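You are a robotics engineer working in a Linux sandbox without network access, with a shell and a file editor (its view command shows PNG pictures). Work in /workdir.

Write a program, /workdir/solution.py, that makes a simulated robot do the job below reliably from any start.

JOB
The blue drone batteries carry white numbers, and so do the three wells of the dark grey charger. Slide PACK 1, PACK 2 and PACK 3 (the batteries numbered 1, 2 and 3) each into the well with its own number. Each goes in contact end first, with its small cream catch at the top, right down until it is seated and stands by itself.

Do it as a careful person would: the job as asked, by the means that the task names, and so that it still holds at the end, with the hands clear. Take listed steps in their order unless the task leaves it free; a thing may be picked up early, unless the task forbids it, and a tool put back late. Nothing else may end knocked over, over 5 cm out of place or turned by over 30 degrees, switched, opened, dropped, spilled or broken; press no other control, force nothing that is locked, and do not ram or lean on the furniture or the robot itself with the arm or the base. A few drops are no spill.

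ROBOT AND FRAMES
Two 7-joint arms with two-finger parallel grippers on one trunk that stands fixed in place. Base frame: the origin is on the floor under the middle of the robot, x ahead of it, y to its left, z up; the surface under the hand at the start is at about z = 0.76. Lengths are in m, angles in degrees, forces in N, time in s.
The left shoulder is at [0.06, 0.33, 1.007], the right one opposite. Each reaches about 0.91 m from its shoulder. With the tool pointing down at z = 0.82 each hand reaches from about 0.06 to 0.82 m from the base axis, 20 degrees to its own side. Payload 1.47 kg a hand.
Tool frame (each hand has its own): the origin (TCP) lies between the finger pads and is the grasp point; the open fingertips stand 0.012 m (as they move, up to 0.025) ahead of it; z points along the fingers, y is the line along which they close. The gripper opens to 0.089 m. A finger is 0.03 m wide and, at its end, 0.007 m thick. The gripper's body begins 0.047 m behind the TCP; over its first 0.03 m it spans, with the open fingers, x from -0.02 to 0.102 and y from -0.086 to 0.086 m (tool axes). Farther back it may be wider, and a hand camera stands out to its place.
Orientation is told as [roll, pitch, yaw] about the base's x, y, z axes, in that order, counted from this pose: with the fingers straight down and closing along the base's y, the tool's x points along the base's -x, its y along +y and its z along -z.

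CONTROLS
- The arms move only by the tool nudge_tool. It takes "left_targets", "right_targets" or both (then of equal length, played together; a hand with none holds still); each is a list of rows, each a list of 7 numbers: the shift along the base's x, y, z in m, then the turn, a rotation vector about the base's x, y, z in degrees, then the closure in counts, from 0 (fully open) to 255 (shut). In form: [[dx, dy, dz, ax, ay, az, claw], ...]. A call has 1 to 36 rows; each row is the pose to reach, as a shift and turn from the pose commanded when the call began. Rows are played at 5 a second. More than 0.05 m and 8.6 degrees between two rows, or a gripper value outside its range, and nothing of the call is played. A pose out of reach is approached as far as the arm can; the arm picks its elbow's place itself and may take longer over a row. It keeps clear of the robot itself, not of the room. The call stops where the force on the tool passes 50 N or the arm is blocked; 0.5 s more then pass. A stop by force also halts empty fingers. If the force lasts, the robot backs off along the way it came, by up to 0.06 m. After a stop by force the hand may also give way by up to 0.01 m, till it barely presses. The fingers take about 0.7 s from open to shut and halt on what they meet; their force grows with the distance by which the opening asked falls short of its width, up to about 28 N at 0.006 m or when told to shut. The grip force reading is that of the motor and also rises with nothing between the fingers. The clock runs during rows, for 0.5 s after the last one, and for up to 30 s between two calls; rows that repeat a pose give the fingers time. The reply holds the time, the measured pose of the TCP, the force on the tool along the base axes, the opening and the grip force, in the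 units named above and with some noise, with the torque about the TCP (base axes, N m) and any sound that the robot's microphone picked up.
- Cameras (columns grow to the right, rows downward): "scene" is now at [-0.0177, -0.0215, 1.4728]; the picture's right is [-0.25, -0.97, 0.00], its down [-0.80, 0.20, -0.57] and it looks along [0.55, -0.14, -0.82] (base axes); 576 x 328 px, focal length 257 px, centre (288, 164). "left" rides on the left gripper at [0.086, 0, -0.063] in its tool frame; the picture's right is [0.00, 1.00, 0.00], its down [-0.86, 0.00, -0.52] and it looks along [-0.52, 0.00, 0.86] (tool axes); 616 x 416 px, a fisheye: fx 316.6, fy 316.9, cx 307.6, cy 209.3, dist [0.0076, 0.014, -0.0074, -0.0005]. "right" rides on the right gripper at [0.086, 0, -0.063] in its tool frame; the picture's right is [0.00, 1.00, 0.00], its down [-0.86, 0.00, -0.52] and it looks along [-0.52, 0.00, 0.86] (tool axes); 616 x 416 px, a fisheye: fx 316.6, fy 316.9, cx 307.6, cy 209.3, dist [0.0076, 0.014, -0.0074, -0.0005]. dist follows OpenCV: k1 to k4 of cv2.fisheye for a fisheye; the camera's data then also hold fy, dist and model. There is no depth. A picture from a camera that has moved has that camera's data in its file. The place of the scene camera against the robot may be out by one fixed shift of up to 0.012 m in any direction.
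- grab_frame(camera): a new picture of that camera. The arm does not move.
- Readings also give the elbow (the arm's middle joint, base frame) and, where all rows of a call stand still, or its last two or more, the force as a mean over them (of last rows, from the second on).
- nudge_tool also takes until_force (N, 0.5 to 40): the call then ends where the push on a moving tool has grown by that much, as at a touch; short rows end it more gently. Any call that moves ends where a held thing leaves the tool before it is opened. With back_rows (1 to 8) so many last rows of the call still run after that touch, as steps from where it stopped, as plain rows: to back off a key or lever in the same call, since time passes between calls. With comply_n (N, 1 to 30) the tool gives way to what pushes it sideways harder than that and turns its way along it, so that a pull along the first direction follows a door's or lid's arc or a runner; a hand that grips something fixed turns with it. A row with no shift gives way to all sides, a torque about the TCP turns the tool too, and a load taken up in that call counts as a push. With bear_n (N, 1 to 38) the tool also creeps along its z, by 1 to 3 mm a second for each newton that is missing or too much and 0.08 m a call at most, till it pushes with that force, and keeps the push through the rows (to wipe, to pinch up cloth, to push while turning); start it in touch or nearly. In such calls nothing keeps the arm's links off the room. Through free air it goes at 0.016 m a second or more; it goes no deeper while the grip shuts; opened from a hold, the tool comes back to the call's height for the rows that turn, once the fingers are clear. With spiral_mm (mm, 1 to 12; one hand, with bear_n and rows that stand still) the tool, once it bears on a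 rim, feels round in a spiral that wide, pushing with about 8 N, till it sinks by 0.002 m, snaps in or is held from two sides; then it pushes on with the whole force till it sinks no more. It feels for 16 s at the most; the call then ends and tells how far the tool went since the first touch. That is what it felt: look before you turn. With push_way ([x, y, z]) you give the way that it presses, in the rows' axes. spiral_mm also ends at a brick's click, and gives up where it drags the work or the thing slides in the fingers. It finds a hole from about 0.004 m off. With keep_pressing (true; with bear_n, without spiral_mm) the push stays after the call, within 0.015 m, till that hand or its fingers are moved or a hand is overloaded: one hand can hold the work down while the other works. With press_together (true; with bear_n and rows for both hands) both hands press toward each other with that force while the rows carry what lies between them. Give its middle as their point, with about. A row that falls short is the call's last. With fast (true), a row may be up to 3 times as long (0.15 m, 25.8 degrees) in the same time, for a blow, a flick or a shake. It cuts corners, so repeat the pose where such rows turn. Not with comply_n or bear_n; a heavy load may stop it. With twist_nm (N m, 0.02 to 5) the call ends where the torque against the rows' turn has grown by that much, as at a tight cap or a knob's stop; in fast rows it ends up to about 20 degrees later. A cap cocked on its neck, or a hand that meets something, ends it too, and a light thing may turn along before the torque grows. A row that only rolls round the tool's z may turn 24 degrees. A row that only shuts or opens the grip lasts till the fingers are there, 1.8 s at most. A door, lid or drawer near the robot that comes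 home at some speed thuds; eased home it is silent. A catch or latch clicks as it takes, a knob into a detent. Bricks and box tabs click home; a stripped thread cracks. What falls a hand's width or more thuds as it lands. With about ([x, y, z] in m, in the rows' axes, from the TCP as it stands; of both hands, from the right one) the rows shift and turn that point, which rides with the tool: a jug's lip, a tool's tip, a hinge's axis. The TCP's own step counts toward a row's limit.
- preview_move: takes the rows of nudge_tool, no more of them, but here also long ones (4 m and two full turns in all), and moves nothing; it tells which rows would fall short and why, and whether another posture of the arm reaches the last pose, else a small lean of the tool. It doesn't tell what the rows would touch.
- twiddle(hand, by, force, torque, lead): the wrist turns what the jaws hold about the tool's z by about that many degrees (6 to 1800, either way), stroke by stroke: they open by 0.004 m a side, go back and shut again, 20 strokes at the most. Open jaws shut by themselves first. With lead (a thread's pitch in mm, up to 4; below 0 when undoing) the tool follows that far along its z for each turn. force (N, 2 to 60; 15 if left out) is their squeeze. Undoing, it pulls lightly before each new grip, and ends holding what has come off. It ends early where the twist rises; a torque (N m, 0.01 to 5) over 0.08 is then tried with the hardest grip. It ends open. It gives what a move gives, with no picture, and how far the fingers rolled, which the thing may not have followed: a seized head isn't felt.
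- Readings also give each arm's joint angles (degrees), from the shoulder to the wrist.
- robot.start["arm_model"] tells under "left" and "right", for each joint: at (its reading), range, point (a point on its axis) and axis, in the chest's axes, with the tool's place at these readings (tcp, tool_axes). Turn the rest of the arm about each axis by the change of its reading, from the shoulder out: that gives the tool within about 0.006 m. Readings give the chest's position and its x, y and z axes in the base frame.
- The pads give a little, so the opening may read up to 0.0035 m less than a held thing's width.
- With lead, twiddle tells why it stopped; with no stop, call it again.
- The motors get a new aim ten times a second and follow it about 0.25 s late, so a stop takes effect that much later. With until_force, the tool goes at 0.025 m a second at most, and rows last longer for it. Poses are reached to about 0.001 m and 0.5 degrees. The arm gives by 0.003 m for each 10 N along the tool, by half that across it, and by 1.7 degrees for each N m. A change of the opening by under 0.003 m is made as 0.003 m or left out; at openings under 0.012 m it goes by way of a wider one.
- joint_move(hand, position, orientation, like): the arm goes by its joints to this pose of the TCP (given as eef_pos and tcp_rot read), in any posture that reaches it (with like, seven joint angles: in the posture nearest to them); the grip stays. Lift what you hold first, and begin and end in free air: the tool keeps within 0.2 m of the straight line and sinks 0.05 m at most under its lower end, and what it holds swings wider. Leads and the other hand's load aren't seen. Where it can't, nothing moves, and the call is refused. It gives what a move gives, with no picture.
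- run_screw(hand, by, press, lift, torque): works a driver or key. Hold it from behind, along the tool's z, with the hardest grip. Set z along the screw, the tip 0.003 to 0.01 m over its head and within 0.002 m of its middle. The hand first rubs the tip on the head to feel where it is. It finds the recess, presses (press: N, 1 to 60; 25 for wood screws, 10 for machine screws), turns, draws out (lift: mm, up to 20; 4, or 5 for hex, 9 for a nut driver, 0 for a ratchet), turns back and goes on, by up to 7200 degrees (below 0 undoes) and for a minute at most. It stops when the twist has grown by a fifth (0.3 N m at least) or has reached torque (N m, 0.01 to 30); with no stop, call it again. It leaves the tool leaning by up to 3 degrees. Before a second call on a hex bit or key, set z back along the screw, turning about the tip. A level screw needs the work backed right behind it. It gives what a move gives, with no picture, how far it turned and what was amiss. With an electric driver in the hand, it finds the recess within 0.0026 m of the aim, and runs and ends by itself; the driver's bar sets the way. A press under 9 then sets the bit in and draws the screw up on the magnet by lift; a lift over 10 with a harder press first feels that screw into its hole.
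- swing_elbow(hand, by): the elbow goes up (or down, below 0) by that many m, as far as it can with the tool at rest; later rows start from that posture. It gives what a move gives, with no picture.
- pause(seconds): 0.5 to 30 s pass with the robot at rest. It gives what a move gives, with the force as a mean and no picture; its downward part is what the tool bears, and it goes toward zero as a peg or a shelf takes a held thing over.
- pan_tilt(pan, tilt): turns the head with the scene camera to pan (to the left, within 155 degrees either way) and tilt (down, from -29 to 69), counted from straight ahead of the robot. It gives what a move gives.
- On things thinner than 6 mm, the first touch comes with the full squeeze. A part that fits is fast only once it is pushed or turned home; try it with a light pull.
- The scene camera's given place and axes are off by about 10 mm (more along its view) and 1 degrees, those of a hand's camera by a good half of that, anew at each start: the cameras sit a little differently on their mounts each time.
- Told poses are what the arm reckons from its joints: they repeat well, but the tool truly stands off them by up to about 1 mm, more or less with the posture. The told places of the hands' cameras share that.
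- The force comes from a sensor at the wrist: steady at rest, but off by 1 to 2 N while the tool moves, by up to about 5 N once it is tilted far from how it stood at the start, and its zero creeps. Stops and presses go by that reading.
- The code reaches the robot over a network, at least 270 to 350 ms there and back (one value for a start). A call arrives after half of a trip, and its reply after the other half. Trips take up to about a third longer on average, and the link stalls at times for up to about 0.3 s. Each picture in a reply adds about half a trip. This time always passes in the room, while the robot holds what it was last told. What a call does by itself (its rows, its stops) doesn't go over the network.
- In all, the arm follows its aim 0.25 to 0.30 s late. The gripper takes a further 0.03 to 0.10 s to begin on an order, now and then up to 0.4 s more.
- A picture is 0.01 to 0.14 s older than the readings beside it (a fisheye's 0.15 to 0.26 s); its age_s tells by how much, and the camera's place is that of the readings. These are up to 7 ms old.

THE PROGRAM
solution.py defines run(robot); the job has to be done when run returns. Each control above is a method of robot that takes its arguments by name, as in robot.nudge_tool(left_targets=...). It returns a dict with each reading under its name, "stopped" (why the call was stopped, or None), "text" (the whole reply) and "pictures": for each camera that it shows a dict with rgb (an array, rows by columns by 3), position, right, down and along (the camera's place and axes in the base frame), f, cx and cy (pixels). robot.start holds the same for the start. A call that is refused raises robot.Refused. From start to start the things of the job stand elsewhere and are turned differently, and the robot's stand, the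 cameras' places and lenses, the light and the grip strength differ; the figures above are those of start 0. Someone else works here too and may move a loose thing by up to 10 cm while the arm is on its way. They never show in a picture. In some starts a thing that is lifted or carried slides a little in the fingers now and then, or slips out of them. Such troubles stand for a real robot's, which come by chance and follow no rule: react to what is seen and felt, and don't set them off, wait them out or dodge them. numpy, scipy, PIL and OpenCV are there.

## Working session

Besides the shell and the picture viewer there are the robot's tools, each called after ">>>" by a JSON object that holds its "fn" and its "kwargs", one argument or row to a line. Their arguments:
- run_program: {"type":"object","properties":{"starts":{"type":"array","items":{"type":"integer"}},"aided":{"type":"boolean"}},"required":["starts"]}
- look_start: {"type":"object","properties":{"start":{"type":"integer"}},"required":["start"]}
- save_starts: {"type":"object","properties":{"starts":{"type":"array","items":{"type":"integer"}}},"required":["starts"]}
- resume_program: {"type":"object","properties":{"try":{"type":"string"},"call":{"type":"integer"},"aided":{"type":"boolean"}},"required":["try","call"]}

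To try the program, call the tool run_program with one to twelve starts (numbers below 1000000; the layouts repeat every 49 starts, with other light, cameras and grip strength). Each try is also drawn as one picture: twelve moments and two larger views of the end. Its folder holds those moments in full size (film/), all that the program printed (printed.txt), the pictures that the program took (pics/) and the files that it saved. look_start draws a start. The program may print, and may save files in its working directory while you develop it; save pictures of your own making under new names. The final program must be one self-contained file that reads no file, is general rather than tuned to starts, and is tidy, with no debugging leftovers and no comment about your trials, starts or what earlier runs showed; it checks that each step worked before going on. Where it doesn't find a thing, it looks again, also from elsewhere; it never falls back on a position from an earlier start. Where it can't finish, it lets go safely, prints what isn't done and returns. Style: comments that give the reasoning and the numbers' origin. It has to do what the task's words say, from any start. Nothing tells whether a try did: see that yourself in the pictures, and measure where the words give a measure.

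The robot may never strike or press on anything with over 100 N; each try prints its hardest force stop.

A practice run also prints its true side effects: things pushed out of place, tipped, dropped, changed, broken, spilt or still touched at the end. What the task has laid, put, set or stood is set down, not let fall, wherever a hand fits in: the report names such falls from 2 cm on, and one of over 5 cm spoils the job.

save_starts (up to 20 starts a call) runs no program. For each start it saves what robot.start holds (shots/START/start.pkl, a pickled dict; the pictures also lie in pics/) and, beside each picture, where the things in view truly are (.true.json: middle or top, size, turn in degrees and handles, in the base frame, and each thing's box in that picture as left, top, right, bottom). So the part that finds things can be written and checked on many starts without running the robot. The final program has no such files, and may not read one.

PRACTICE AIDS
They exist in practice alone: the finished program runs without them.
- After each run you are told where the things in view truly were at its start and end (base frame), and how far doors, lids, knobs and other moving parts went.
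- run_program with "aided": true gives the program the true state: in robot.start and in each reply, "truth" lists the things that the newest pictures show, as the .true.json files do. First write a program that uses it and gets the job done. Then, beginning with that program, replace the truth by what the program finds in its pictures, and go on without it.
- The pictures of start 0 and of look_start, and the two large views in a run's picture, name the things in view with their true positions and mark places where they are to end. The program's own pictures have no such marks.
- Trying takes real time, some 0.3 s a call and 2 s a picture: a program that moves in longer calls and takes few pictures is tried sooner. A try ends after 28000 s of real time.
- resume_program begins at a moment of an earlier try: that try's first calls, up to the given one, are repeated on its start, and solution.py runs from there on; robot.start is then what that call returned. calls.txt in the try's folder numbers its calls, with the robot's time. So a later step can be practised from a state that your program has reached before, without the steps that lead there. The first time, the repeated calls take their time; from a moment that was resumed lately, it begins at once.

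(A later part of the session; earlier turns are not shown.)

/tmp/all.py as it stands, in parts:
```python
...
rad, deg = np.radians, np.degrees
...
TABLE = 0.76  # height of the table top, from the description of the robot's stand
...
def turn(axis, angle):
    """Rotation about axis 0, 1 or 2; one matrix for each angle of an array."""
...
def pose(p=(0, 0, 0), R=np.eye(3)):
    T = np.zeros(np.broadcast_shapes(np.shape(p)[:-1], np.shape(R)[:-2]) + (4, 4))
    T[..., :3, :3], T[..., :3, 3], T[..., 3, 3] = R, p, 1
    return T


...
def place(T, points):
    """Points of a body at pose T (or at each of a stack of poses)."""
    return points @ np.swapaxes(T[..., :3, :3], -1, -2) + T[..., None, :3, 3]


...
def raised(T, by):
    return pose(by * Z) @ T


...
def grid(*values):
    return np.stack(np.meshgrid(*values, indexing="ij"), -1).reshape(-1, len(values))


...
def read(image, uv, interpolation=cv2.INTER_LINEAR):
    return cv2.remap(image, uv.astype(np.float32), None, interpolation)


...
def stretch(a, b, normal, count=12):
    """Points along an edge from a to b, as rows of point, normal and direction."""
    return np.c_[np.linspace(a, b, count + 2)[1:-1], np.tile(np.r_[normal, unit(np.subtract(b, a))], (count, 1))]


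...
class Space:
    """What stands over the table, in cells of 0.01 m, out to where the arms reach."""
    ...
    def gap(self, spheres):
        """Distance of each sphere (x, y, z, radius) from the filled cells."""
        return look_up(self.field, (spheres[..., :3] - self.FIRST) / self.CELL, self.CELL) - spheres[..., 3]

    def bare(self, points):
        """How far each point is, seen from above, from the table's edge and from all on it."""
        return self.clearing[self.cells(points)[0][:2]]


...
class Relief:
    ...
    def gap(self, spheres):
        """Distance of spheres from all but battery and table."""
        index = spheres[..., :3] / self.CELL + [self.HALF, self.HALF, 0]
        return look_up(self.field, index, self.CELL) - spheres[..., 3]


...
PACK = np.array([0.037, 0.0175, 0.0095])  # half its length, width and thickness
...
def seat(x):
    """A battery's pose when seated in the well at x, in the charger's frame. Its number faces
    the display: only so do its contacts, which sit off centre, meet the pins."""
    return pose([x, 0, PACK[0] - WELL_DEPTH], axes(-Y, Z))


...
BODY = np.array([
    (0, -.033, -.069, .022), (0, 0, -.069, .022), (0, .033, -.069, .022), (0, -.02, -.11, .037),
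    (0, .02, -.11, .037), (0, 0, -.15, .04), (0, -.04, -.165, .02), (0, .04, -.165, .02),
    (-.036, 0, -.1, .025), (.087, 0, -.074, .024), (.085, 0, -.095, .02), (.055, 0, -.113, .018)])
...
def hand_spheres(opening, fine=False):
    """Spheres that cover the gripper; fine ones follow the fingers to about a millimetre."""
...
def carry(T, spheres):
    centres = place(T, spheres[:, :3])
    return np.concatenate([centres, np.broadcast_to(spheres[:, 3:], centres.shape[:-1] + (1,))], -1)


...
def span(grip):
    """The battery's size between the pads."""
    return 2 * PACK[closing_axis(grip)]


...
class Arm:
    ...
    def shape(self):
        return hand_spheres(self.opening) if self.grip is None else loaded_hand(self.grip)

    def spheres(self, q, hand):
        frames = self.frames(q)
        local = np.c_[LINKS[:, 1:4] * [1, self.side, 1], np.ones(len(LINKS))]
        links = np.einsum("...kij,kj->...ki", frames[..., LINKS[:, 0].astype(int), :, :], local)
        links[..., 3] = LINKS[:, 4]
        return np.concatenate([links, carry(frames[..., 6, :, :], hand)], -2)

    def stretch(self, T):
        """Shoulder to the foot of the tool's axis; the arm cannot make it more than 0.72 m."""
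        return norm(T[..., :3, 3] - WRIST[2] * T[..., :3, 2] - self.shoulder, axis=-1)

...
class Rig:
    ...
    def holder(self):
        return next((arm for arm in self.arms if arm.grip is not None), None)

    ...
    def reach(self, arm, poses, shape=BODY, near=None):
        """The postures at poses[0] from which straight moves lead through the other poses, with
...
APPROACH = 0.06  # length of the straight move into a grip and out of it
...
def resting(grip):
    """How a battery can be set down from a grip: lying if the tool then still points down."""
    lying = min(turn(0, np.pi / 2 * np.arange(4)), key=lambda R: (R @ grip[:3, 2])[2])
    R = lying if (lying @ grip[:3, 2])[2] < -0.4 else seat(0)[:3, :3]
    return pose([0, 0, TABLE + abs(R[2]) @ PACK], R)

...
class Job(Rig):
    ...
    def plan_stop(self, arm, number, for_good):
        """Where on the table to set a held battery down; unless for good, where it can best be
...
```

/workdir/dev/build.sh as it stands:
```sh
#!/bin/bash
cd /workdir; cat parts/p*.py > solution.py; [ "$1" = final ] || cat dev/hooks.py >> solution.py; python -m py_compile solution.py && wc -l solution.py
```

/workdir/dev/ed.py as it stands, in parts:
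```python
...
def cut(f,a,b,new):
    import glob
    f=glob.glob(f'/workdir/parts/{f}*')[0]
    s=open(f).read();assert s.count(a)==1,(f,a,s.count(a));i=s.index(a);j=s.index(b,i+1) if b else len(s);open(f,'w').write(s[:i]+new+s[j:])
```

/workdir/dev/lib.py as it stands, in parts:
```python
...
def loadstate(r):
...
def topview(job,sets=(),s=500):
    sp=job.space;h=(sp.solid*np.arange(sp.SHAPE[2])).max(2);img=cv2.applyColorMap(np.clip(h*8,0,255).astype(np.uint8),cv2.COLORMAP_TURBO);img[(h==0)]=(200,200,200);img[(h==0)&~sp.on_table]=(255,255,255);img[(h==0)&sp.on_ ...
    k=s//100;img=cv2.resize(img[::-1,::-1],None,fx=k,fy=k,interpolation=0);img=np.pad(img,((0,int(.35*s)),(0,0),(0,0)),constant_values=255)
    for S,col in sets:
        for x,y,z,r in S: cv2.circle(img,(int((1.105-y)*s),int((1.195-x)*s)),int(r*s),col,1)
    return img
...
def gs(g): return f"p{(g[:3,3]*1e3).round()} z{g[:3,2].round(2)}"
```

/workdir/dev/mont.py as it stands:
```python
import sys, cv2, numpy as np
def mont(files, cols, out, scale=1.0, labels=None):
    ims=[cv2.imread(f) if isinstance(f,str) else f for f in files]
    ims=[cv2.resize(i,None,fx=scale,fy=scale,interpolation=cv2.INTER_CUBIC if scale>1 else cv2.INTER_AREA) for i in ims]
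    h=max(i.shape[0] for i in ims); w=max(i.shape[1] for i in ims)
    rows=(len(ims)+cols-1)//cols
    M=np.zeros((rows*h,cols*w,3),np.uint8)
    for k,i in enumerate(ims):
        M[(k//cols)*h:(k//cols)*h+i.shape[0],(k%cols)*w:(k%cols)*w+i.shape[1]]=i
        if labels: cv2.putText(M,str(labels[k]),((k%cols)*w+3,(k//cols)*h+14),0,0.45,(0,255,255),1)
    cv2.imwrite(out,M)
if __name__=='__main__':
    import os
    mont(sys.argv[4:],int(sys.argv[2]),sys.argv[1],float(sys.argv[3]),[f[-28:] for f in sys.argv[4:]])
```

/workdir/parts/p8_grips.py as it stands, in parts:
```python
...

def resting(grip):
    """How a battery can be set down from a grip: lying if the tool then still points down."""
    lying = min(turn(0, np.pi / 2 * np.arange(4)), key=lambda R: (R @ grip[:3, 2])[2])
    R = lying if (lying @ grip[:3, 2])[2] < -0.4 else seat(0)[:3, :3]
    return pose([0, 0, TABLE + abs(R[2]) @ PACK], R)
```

```bash
cd /workdir; cat parts/p5*
```

```text
# ---------------------------------------------------------------- drawings to compare with

FINE = 0.0005  # cell of the drawings of faces and digits
# Middle lines of the digits, in hundredths of their height. The 4 is there to be told apart.
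STROKES = {
    1: [[(-27, 22), (0, 41), (3, 41), (3, -41)], [(-27, -42), (29, -42)]],
    2: [[(-23, 22), (-17, 37), (0, 43), (17, 38), (22, 20), (12, 2), (-15, -20), (-26, -42), (28, -42)]],
    3: [[(-24, 26), (-15, 39), (0, 43), (17, 38), (22, 22), (14, 6), (-5, 1), (16, -4), (25, -20),
         (18, -38), (0, -44), (-18, -39), (-26, -25)]],
    4: [[(16, -43), (16, 42), (10, 42), (-30, -22), (33, -22)]],
}


def paint(half, cell, ground, boxes):
    """A raster about the origin, filled with boxes (x0, x1, y0, y1, value)."""
    x, y = np.meshgrid(*(cell * np.arange(-round(h / cell), round(h / cell) + 1) for h in half))
    image = np.full(x.shape, ground, np.float32)
    for x0, x1, y0, y1, value in boxes:
        image[(x >= x0) & (x <= x1) & (y >= y0) & (y <= y1)] = value
    return image


def digit_drawing(number, height):
    canvas = np.zeros((121, 101), np.uint8)
    cv2.polylines(canvas, [np.array(s, np.int32) + (50, 60) for s in STROKES[number]], False, 255, 17)
    scale = height / 100 / FINE
    return cv2.resize(canvas.astype(np.float32), None, fx=scale, fy=scale, interpolation=cv2.INTER_AREA)


def digit_edges(number, T, height):
    """Both edges of the strokes of a white digit printed at T, a point every millimetre."""
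    edges = []
    for line in STROKES[number]:
        points = place(T, np.c_[line, np.zeros(len(line))] * height / 100)
        for (a, b), side in itertools.product(zip(points, points[1:]), (1, -1)):
            normal = side * unit(np.cross(b - a, Z))
            edges.append(stretch(*(np.array([a, b]) + 0.085 * height * normal), normal, int(norm(b - a) / 0.001)))
    return np.concatenate(edges)


def likeness(views, T, drawing):
    """Correlation of a drawing, laid in the x-y plane of T, with the views that face it. It
    may shift by 0.0015 m; nearer views count more. Zero if no view shows it."""
    raster = plane(T, *((np.arange(n + 6) - (n + 5) / 2) * FINE for n in drawing.shape[::-1]))
    total = weights = 0.0
    for view in views:
        to_eye = view.T[:3, 3] - T[:3, 3]
        facing = abs(unit(to_eye) @ T[:3, 2])
        patch, seen = view.sample(view.grey, raster)
        if facing > 0.3 and seen.mean() > 0.95:
            pixel = norm(to_eye) / view.focal[0] / np.sqrt(facing)
            blurred = cv2.GaussianBlur(drawing, (0, 0), 0.7 * pixel / FINE)
            total += cv2.matchTemplate(patch, blurred, cv2.TM_CCOEFF_NORMED).max() / pixel ** 4
            weights += 1 / pixel ** 4
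    return total / weights if weights else 0.0


def read_digit(views, T, height):
    """How like each digit the print at T is."""
    return {number: likeness(views, T, digit_drawing(number, height)) for number in STROKES}


def mosaic(views, shade, height, cell):
    """The table seen from above, true for things of one height: shade(view) from the view that
    looks most steeply at each place. Returns it and the pose of its first cell."""
    origin = pose([*Space.FIRST[:2], height])
    raster = plane(origin, *(np.arange(0, n * Space.CELL, cell) for n in Space.SHAPE[:2]))
    image, nearest = np.full(raster.shape[:2], np.nan, np.float32), np.full(raster.shape[:2], 1.5)
    for view in views:
        values, seen = view.sample(shade(view), raster)
        slant = norm(raster[..., :2] - view.T[:2, 3], axis=2) / (view.T[2, 3] - height)
        better = seen & (slant < nearest)
        image[better], nearest[better] = values[better], slant[better]
    return np.nan_to_num(image, nan=np.nanmedian(image)), origin


def best_places(image, origin, cell, drawing, headings, method, count):
    """The poses where a square drawing fits a mosaic best, more than 0.03 m apart."""
    half = len(drawing) // 2
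    turned = (ndimage.rotate(drawing, -deg(a), reshape=False, order=1, mode="nearest") for a in headings)
    padded = np.pad(image, half, mode="edge")
    scores = np.array([cv2.matchTemplate(padded, d, method) for d in turned])
    best, found = scores.max(0), []
    for _ in range(count):
        row, column = np.unravel_index(best.argmax(), best.shape)
        found.append(origin @ pose([column * cell, row * cell, 0], turn(2, headings[scores[:, row, column].argmax()])))
        cv2.circle(best, (int(column), int(row)), round(0.03 / cell), float(best.min()), -1)
    return found


# ---------------------------------------------------------------- batteries

# A battery's frame: x towards the catch end, z out of the face with the number and the catch;
# the face opposite carries a label. All sizes of battery and charger are measured on the parts.
PACK = np.array([0.037, 0.0175, 0.0095])  # half its length, width and thickness
# Its corners: an eight-sided section, which narrows by 0.0026 m a side towards the catch end.
HULL = np.concatenate([grid([x], [inset - y, y - inset], [inset - z, z - inset])
                       for x, inset in ((-0.037, 0), (0.0334, 0), (0.037, 0.0026))
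                       for y, z in ((0.0175, 0.0058 + 0.6 * inset), (0.0138 + 0.6 * inset, 0.0095))])
DIGIT_AT, DIGIT_HEIGHT = pose([-0.0306, 0, PACK[2]]), 0.0086
LABEL, BARCODE = (-0.0286, 0.0282, -0.013, 0.013), (0.0087, 0.0253, -0.0012, 0.01)
CATCH, RECESS = (0.0284, 0.0361, -0.0038, 0.0038), (0.0262, 0.035, -0.005, 0.005)
END_PLATE, CONTACTS = (-0.0067, 0.0045, -0.0135, 0.0135), (-0.0066, -0.0009, -0.009, 0.009)  # z, then y
LABEL_FACE = paint((0.034, 0.015), FINE, 0.45, [(*LABEL, 0.15), (-0.028, 0.024, -0.011, -0.007, 0.4), (*BARCODE, 0.85)])
CATCH_AT = pose([0.0305, 0, PACK[2]])
CATCH_FACE = paint((0.0062, 0.009), FINE, 0, np.array([(*RECESS, -120), (*CATCH, 200)]) - [0.0305, 0.0305, 0, 0, 0])


def corners(T):
    return place(T, grid(*[(-1, 1)] * 3) * (PACK + 0.001))


def pack_marks(T, view, number):
    """The edges of those prints and plates of a battery that face the view."""
    eye = (inv(T) @ view.T)[:3, 3]
    marks = [np.zeros((0, 9))]
    if unit(eye - PACK * Z)[2] > 0.2:
        marks.append(digit_edges(number, DIGIT_AT, DIGIT_HEIGHT))
        if eye[0] > 0:  # the catch slopes away from the contact end; its recess has three sides
            marks += [rectangle(*CATCH, PACK[2] - 0.0004, 1), rectangle(*RECESS, PACK[2], -1)[:36]]
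    if unit(eye + PACK * Z)[2] < -0.2:
        marks += [rectangle(*LABEL, -PACK[2], -1), rectangle(*BARCODE, -PACK[2], 1)]
    for end, plate in ((1, END_PLATE), (-1, CONTACTS)):
        if end * unit(eye - end * PACK * X)[0] > 0.2:
            marks.append(rectangle(*plate, end * PACK[0], end)[:, [2, 1, 0, 5, 4, 3, 8, 7, 6]])
    return np.concatenate(marks)


def pack_outline(T, view):
    """The edges of a battery's silhouette as the view sees it, a point every 0.0025 m."""
    eye, edges = (inv(T) @ view.T)[:3, 3], []
    rays = HULL - eye
    seen = rays @ axes(-eye, np.eye(3)[abs(eye).argmin()])
    ring = cv2.convexHull((seen[:, :2] / seen[:, 2:]).astype(np.float32), returnPoints=False)[:, 0]
    for a, b in zip(ring, np.roll(ring, -1)):
        normal = np.cross(unit(rays[a]), rays[b])  # as long as the edge looks
        edges.append(stretch(HULL[a], HULL[b], unit(normal) * np.sign(normal @ eye), int(norm(normal) / 0.0025)))
    return np.concatenate(edges)


def pack_sights(T, view, number):
    return [(view, view.grey, pack_marks(T, view, number)), (view, -view.redness, pack_outline(T, view))]


def pack_contrast(view, poses, number, width=1.5, every=1):
    """How well a battery shows at each of some like poses: about 0.8 where it really is."""
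    logs, sights = (np.log(view.grey + 10), 2 * blueness(view)), pack_sights(poses[len(poses) // 2], view, number)
    return edge_contrast(view, [(log, edges[::every]) for log, (_, _, edges) in zip(logs, sights)], poses, width)


def fit_lying(views, T, reach):
    """Refine the place and heading of a battery on the table from its blue outline."""
    up = abs(T[2, :3]) > 0.9
    sights = [(v, -v.redness, pack_outline(T, v)) for v in views]
    return fit_edges(sights, T, np.r_[np.where(up, 0, 0.01), np.where(up, 0.2, 0)], reach)


def blueness(view):
    """Log of blue over red, counted from the picture's median so that a colour cast drops out.
    Batteries lie 0.4 to 0.7 above the table; bluer things must not outdo them."""
    ratio = np.log((view.rgb[..., 2] + np.float32(20)) / (view.rgb[..., 0] + np.float32(20)))
    ratio -= np.median(ratio[view.free > 0])
    return np.minimum(ratio, 0.8)


def nearest_views(views, T, count):
    showing = [v for v in views if v.sample(v.grey, place(T, grid([-0.035, 0.035], [-0.015, 0.015], [0]))[None])[1].all()]
    return sorted(showing, key=lambda v: distance(v.T, T))[:count]


class Pack:
    """A battery lying on the table at T, and how well the views bear that out."""

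    def __init__(self, T, views=(), number=None):
        self.T, self.number = T, number
        self.eyes = []  # from where it has been looked at in vain
        front, back = ([v for v in views if side * (inv(T) @ v.T)[2, 3] > PACK[2]] for side in (1, -1))
        self.digits = read_digit(front, T @ DIGIT_AT, DIGIT_HEIGHT)
        # Digit or catch may be hidden under something, so the better of the two counts double.
        marks = sorted([max(self.digits.values()), likeness(front, T @ CATCH_AT, CATCH_FACE)])
        self.score = max((marks[0] + 2 * marks[1]) / 3, likeness(back, T @ pose(-PACK * Z), LABEL_FACE))

    def lead(self, number):
        """By how much the number is likelier than any other."""
        return self.digits[number] - max(v for k, v in self.digits.items() if k != number)


def find_packs(views, rolls=(0,)):
    """All batteries in the views. rolls: how they may lie, in quarter turns from number up."""
    cell = 0.002
    image, origin = mosaic(views, lambda v: blueness(v).clip(0, 0.45), TABLE + 1.7 * PACK[2], cell)
    inside = paint((0.05, 0.05), cell, 0, [(-0.034, 0.034, -0.015, 0.015, 1)])
    around = paint((0.05, 0.05), cell, 0, [(-0.046, 0.046, -0.027, 0.027, 1), (-0.039, 0.039, -0.02, 0.02, 0)])
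    drawing = inside / inside.sum() - 0.7 * around / around.sum()
    found = []
    for spot in best_places(image, origin, cell, drawing, rad(np.arange(0, 180, 7.5)), cv2.TM_CCORR, 6 + len(views)):
        close = nearest_views(views, spot, 3)
        for roll in rolls if close else ():
            T = pose([*spot[:2, 3], TABLE + PACK[2 - roll % 2]], spot[:3, :3] @ turn(0, roll * np.pi / 2))
            T, share = fit_lying(close, T, 0.006 * close[0].focal[0] / distance(close[0].T, T))
            body = place(T, grid(*[np.linspace(-0.8, 0.8, 5)] * 3) * PACK)[None]
            blue = np.mean([v.sample(blueness(v), body)[0] > 0.25 for v in close])
            if share > 0.45 and blue > (0.6 if roll == 0 else 0.25):  # the label covers much of the blue
                ways = [Pack(way, close) for way in (T, pose(T[:3, 3], turn(2, np.pi) @ T[:3, :3]))]
                found += [pack for pack in ways if pack.score > 0.5 and pack.score + share > 1.22]
    found.sort(key=lambda pack: -pack.score)
    return [p for k, p in enumerate(found) if all(distance(p.T, o.T) > 0.03 for o in found[:k])]


def fit_held(view, expected, grip, number, sideways=(0,)):
    """The pose of a battery in a grip (None if it is not seen there), and whether it has slid.

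    Between the pads it can only slide and swing in their plane; sideways allows for a view
    from the other arm. A view tells little about depth, so the pose at which it was gripped
    stands, but for a small correction, unless another one fits clearly better."""
    closing, pads = closing_axis(grip), pose((grip @ pose(0.012 * Z))[:3, 3])
    loose, slides = np.arange(3) != closing, np.arange(-0.012, 0.0121, 0.0015)

    def refine(T, shift, swing):
        spread = np.r_[np.where(loose, shift, 0.002), rad(np.where(loose, 0.7, swing))]
        T = fit_edges(pack_sights(T, view, number), T, spread, 4)[0]
        return pack_contrast(view, T[None], number)[0], T

    score, best = unmoved = refine(expected, 0.001, 0.7)
    moves = grid(slides, slides, rad(np.arange(-15, 16, 2.5)), sideways)
    change = np.zeros((len(moves), 6))
    change[:, [*np.flatnonzero(loose), 3 + closing, closing]] = moves
    for swing in rad([0, 28, -28, 56, -56]):
        poses = expected @ pads @ pose(R=turn(closing, swing)) @ step(change) @ inv(pads)
        coarse = pack_contrast(view, poses, number, 2.5, 3)
        tops = ndimage.maximum_filter(coarse.reshape(len(slides), len(slides), -1, len(sideways)), 3)
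        peaks = np.flatnonzero(coarse == tops.ravel())
        for k in peaks[np.argsort(-coarse[peaks])[:4]]:
            found, T = refine(poses[k], 0.003, 3)
            found -= 0.1 + 0.1 * abs(swing)
            if found > score:
                score, best = found, T
        if score > 0.55:
            break
    return best if score > 0.3 else None, best is not unmoved[1]


# ---------------------------------------------------------------- charger

# The charger's frame: the mouth of its middle well; x along the wells, the display at -y.
RIM, WELL_DEPTH, PITCH = TABLE + 0.038, 0.028, 0.052
WELLS = [(x - 0.0188, x + 0.0188, -0.0107, 0.0107) for x in (-PITCH, 0, PITCH)]
DISPLAY, DISPLAY_DROP = (-0.076, -0.004, -0.063, -0.041), 0.016
WELL_DIGIT_AT, WELL_DIGIT_HEIGHT = pose(-0.017 * Y), 0.0065
# Middles and half sizes, from any well, of its block, the deck with the buttons and two neighbours.
CHARGER_BOXES = np.array([((0, 0, -0.016), (0.14, 0.025, 0.02)), ((0, -0.05, -0.024), (0.14, 0.035, 0.016)),
                          ((-PITCH, 0, 0.009), PACK[[1, 2, 0]]), ((PITCH, 0, 0.009), PACK[[1, 2, 0]])])
CHARGER_EDGES = np.concatenate([rectangle(*well, 0, -1) for well in WELLS] + [rectangle(*DISPLAY, -DISPLAY_DROP, -1)])


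def seat(x):
    """A battery's pose when seated in the well at x, in the charger's frame. Its number faces
    the display: only so do its contacts, which sit off centre, meet the pins."""
    return pose([x, 0, PACK[0] - WELL_DEPTH], axes(-Y, Z))


def fit_charger(views, T, filled, reach, wells=None):
    """Refine the pose of the charger, in which the wells at the places `filled` hold batteries.
    Its height and tilt may give as much as the camera's pose may be out."""
    digits = [digit_edges(number, pose(x * X) @ WELL_DIGIT_AT, WELL_DIGIT_HEIGHT) for number, x in (wells or {}).items()]
    edges = np.concatenate([CHARGER_EDGES] + digits)
    sights = [(v.without([corners(T @ seat(x)) for x in filled]), v.grey, edges) for v in views]
    return fit_edges(sights, T, [0.01, 0.01, 0.001, rad(0.2), rad(0.2), 0.1], reach)


def level(T):
    return pose([*T[:2, 3], RIM], axes(Z, T[:3, 0]))


def stands_in(views, T, number):
    """Whether the part above the rim shows a battery at T, to within 0.004 m."""
    sights = []
    for view in views:
        for _, image, edges in pack_sights(T, view, number):
            sights.append((view, image, edges[edges[:, 0] > WELL_DEPTH - PACK[0] + 0.002]))
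    found, share = fit_edges(sights, T, [0.002] * 3 + [rad(1.5)] * 3, 6)
    return share > 0.45 and abs(found[2, 3] - T[2, 3]) < 0.004


def find_charger(views, filled):
    """The charger's pose, or None."""
    cell = 0.003
    image, origin = mosaic(views, lambda v: np.log(v.grey + 10), RIM, cell)
    # Log brightness of table, case, display and wells, drawn about the middle of the case.
    boxes = np.array([(-0.084, 0.084, -0.083, 0.023, 0), (*DISPLAY, -0.3)] + [(*well, -1) for well in WELLS])
    drawing, found = paint((0.102, 0.102), cell, 0.9, boxes + [0, 0, 0.03, 0.03, 0]), []
    for middle in best_places(image, origin, cell, drawing, rad(np.arange(0, 360, 5)), cv2.TM_CCOEFF_NORMED, 8):
        spot = middle @ pose(0.03 * Y)
        close = nearest_views(views, spot, 3)
        if close:
            found.append(fit_charger(close, spot, filled, 0.006 * close[0].focal[0] / distance(close[0].T, spot)))
    T, share = max(found, key=lambda fit: fit[1], default=(None, 0))
    return T if share > 0.6 else None


def read_wells(views, T):
    """Where along the charger the well of each number is, or None if that cannot be read."""
    places = (-PITCH, 0, PITCH)
    digits = [read_digit(views, T @ pose(x * X) @ WELL_DIGIT_AT, WELL_DIGIT_HEIGHT) for x in places]
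    ranked = sorted(((sum(d[n] for d, n in zip(digits, order)), order)
                     for order in itertools.permutations((1, 2, 3))), reverse=True)
    (best, order), (second, _) = ranked[:2]
    return dict(zip(order, places)) if best > 1.8 and best - second > 0.1 else None
```

```bash
cd /workdir; cat > /tmp/t1.py <<'E'
exec(open('/workdir/dev/lib.py').read())
job=loadstate('013_start11');arm=job.holder();print(arm.hand,gs(arm.grip),arm.T[:3,3],job.seated)
self=job
spots = self.space.centres[::Space.SHAPE[2]] * [1, 1, 0]
print((self.space.bare(spots) > 0.03).sum())
spots = self.random.choice(spots[self.space.bare(spots) > 0.03], 20000)
places = pose(spots, turn(2, self.random.uniform(0, 2 * np.pi, len(spots)))) @ resting(arm.grip)
room = self.space.bare(place(places, grid([-0.024, 0, 0.024], [0], [0]))).min(1)
tools = places @ arm.grip
a,b,c=(room > 0.032) , (arm.stretch(tools) < 0.7) , (self.space.gap(carry(tools, BODY)).min(1) > 0.008)
print(a.sum(),b.sum(),c.sum(),(a&b).sum(),(a&b&c).sum())
k=np.flatnonzero(a&b&c)[:200]
print(sum(bool(self.reach(arm,[raised(tools[i],APPROACH),tools[i]])) for i in k),len(k))
print(np.unique(spots[a&b&c][:,:2].round(1),axis=0,return_counts=True))
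t=time.time();print(job.plan_stop(arm,1,False) is not None,time.time()-t)
cv2.imwrite('v/a.png',topview(job,[(x.spheres(x.q,x.shape()),(0,0,0)) for x in job.arms]))
E
python /tmp/t1.py
```

```text
right p[ 0. -0. 17.] z[-0.    0.71 -0.71] [ 0.8704 -0.4119  0.8464] {1}
1348
11191 1389 289 196 0
0 0
(array([], shape=(0, 2), dtype=float64), array([], dtype=int64))
False 0.1865231990814209
```

```bash
cd /workdir; cat > /tmp/e.py <<'E'
exec(open('/workdir/dev/ed.py').read())
cut('p8','def resting(grip):',None,'''def resting(grip):
    """How a battery can be set down from a grip: flat if the hand then clears the table, else
    on its side, else on its contact end."""
    ways = [pose([0, 0, abs(R[2]) @ PACK], R) for R in [*turn(0, rad([0, 180, 90, 270])), seat(0)[:3, :3]]]
    for T in ways:
        hand = carry(T @ grip, hand_spheres(span(grip), fine=True))
        lowest = hand[:, 2] - hand[:, 3]
        if lowest[:len(BODY)].min() > 0.008 and lowest.min() > -0.001:
            break
    return raised(T, TABLE)
''')
E
cat dev/ed.py
```

```text
def sub(f,a,b):
    import glob
    f=glob.glob(f'/workdir/parts/{f}*')[0]
    s=open(f).read();assert s.count(a)==1,(f,a,s.count(a));open(f,'w').write(s.replace(a,b))
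def cut(f,a,b,new):
    import glob
    f=glob.glob(f'/workdir/parts/{f}*')[0]
    s=open(f).read();assert s.count(a)==1,(f,a,s.count(a));i=s.index(a);j=s.index(b,i+1) if b else len(s);open(f,'w').write(s[:i]+new+s[j:])
```

```bash
cd /workdir; sed -i 's/lowest.min() > -0.001/lowest.min() > -0.005/' /tmp/e.py; python /tmp/e.py; python /tmp/t1.py; dev/build.sh
```

```text
right p[ 0. -0. 17.] z[-0.    0.71 -0.71] [ 0.8704 -0.4119  0.8464] {1}
1348
11191 1367 18488 210 172
168 172
(array([[ 0.5,  0.1],
       [ 0.5,  0.2],
       [ 0.6, -0.1],
       [ 0.7, -0.2],
       [ 0.7,  0.1],
       [ 0.7,  0.2],
       [ 0.8, -0.2]]), array([ 1,  2,  3, 55, 36,  1, 74]))
True 0.4740438461303711
2074 solution.py
```

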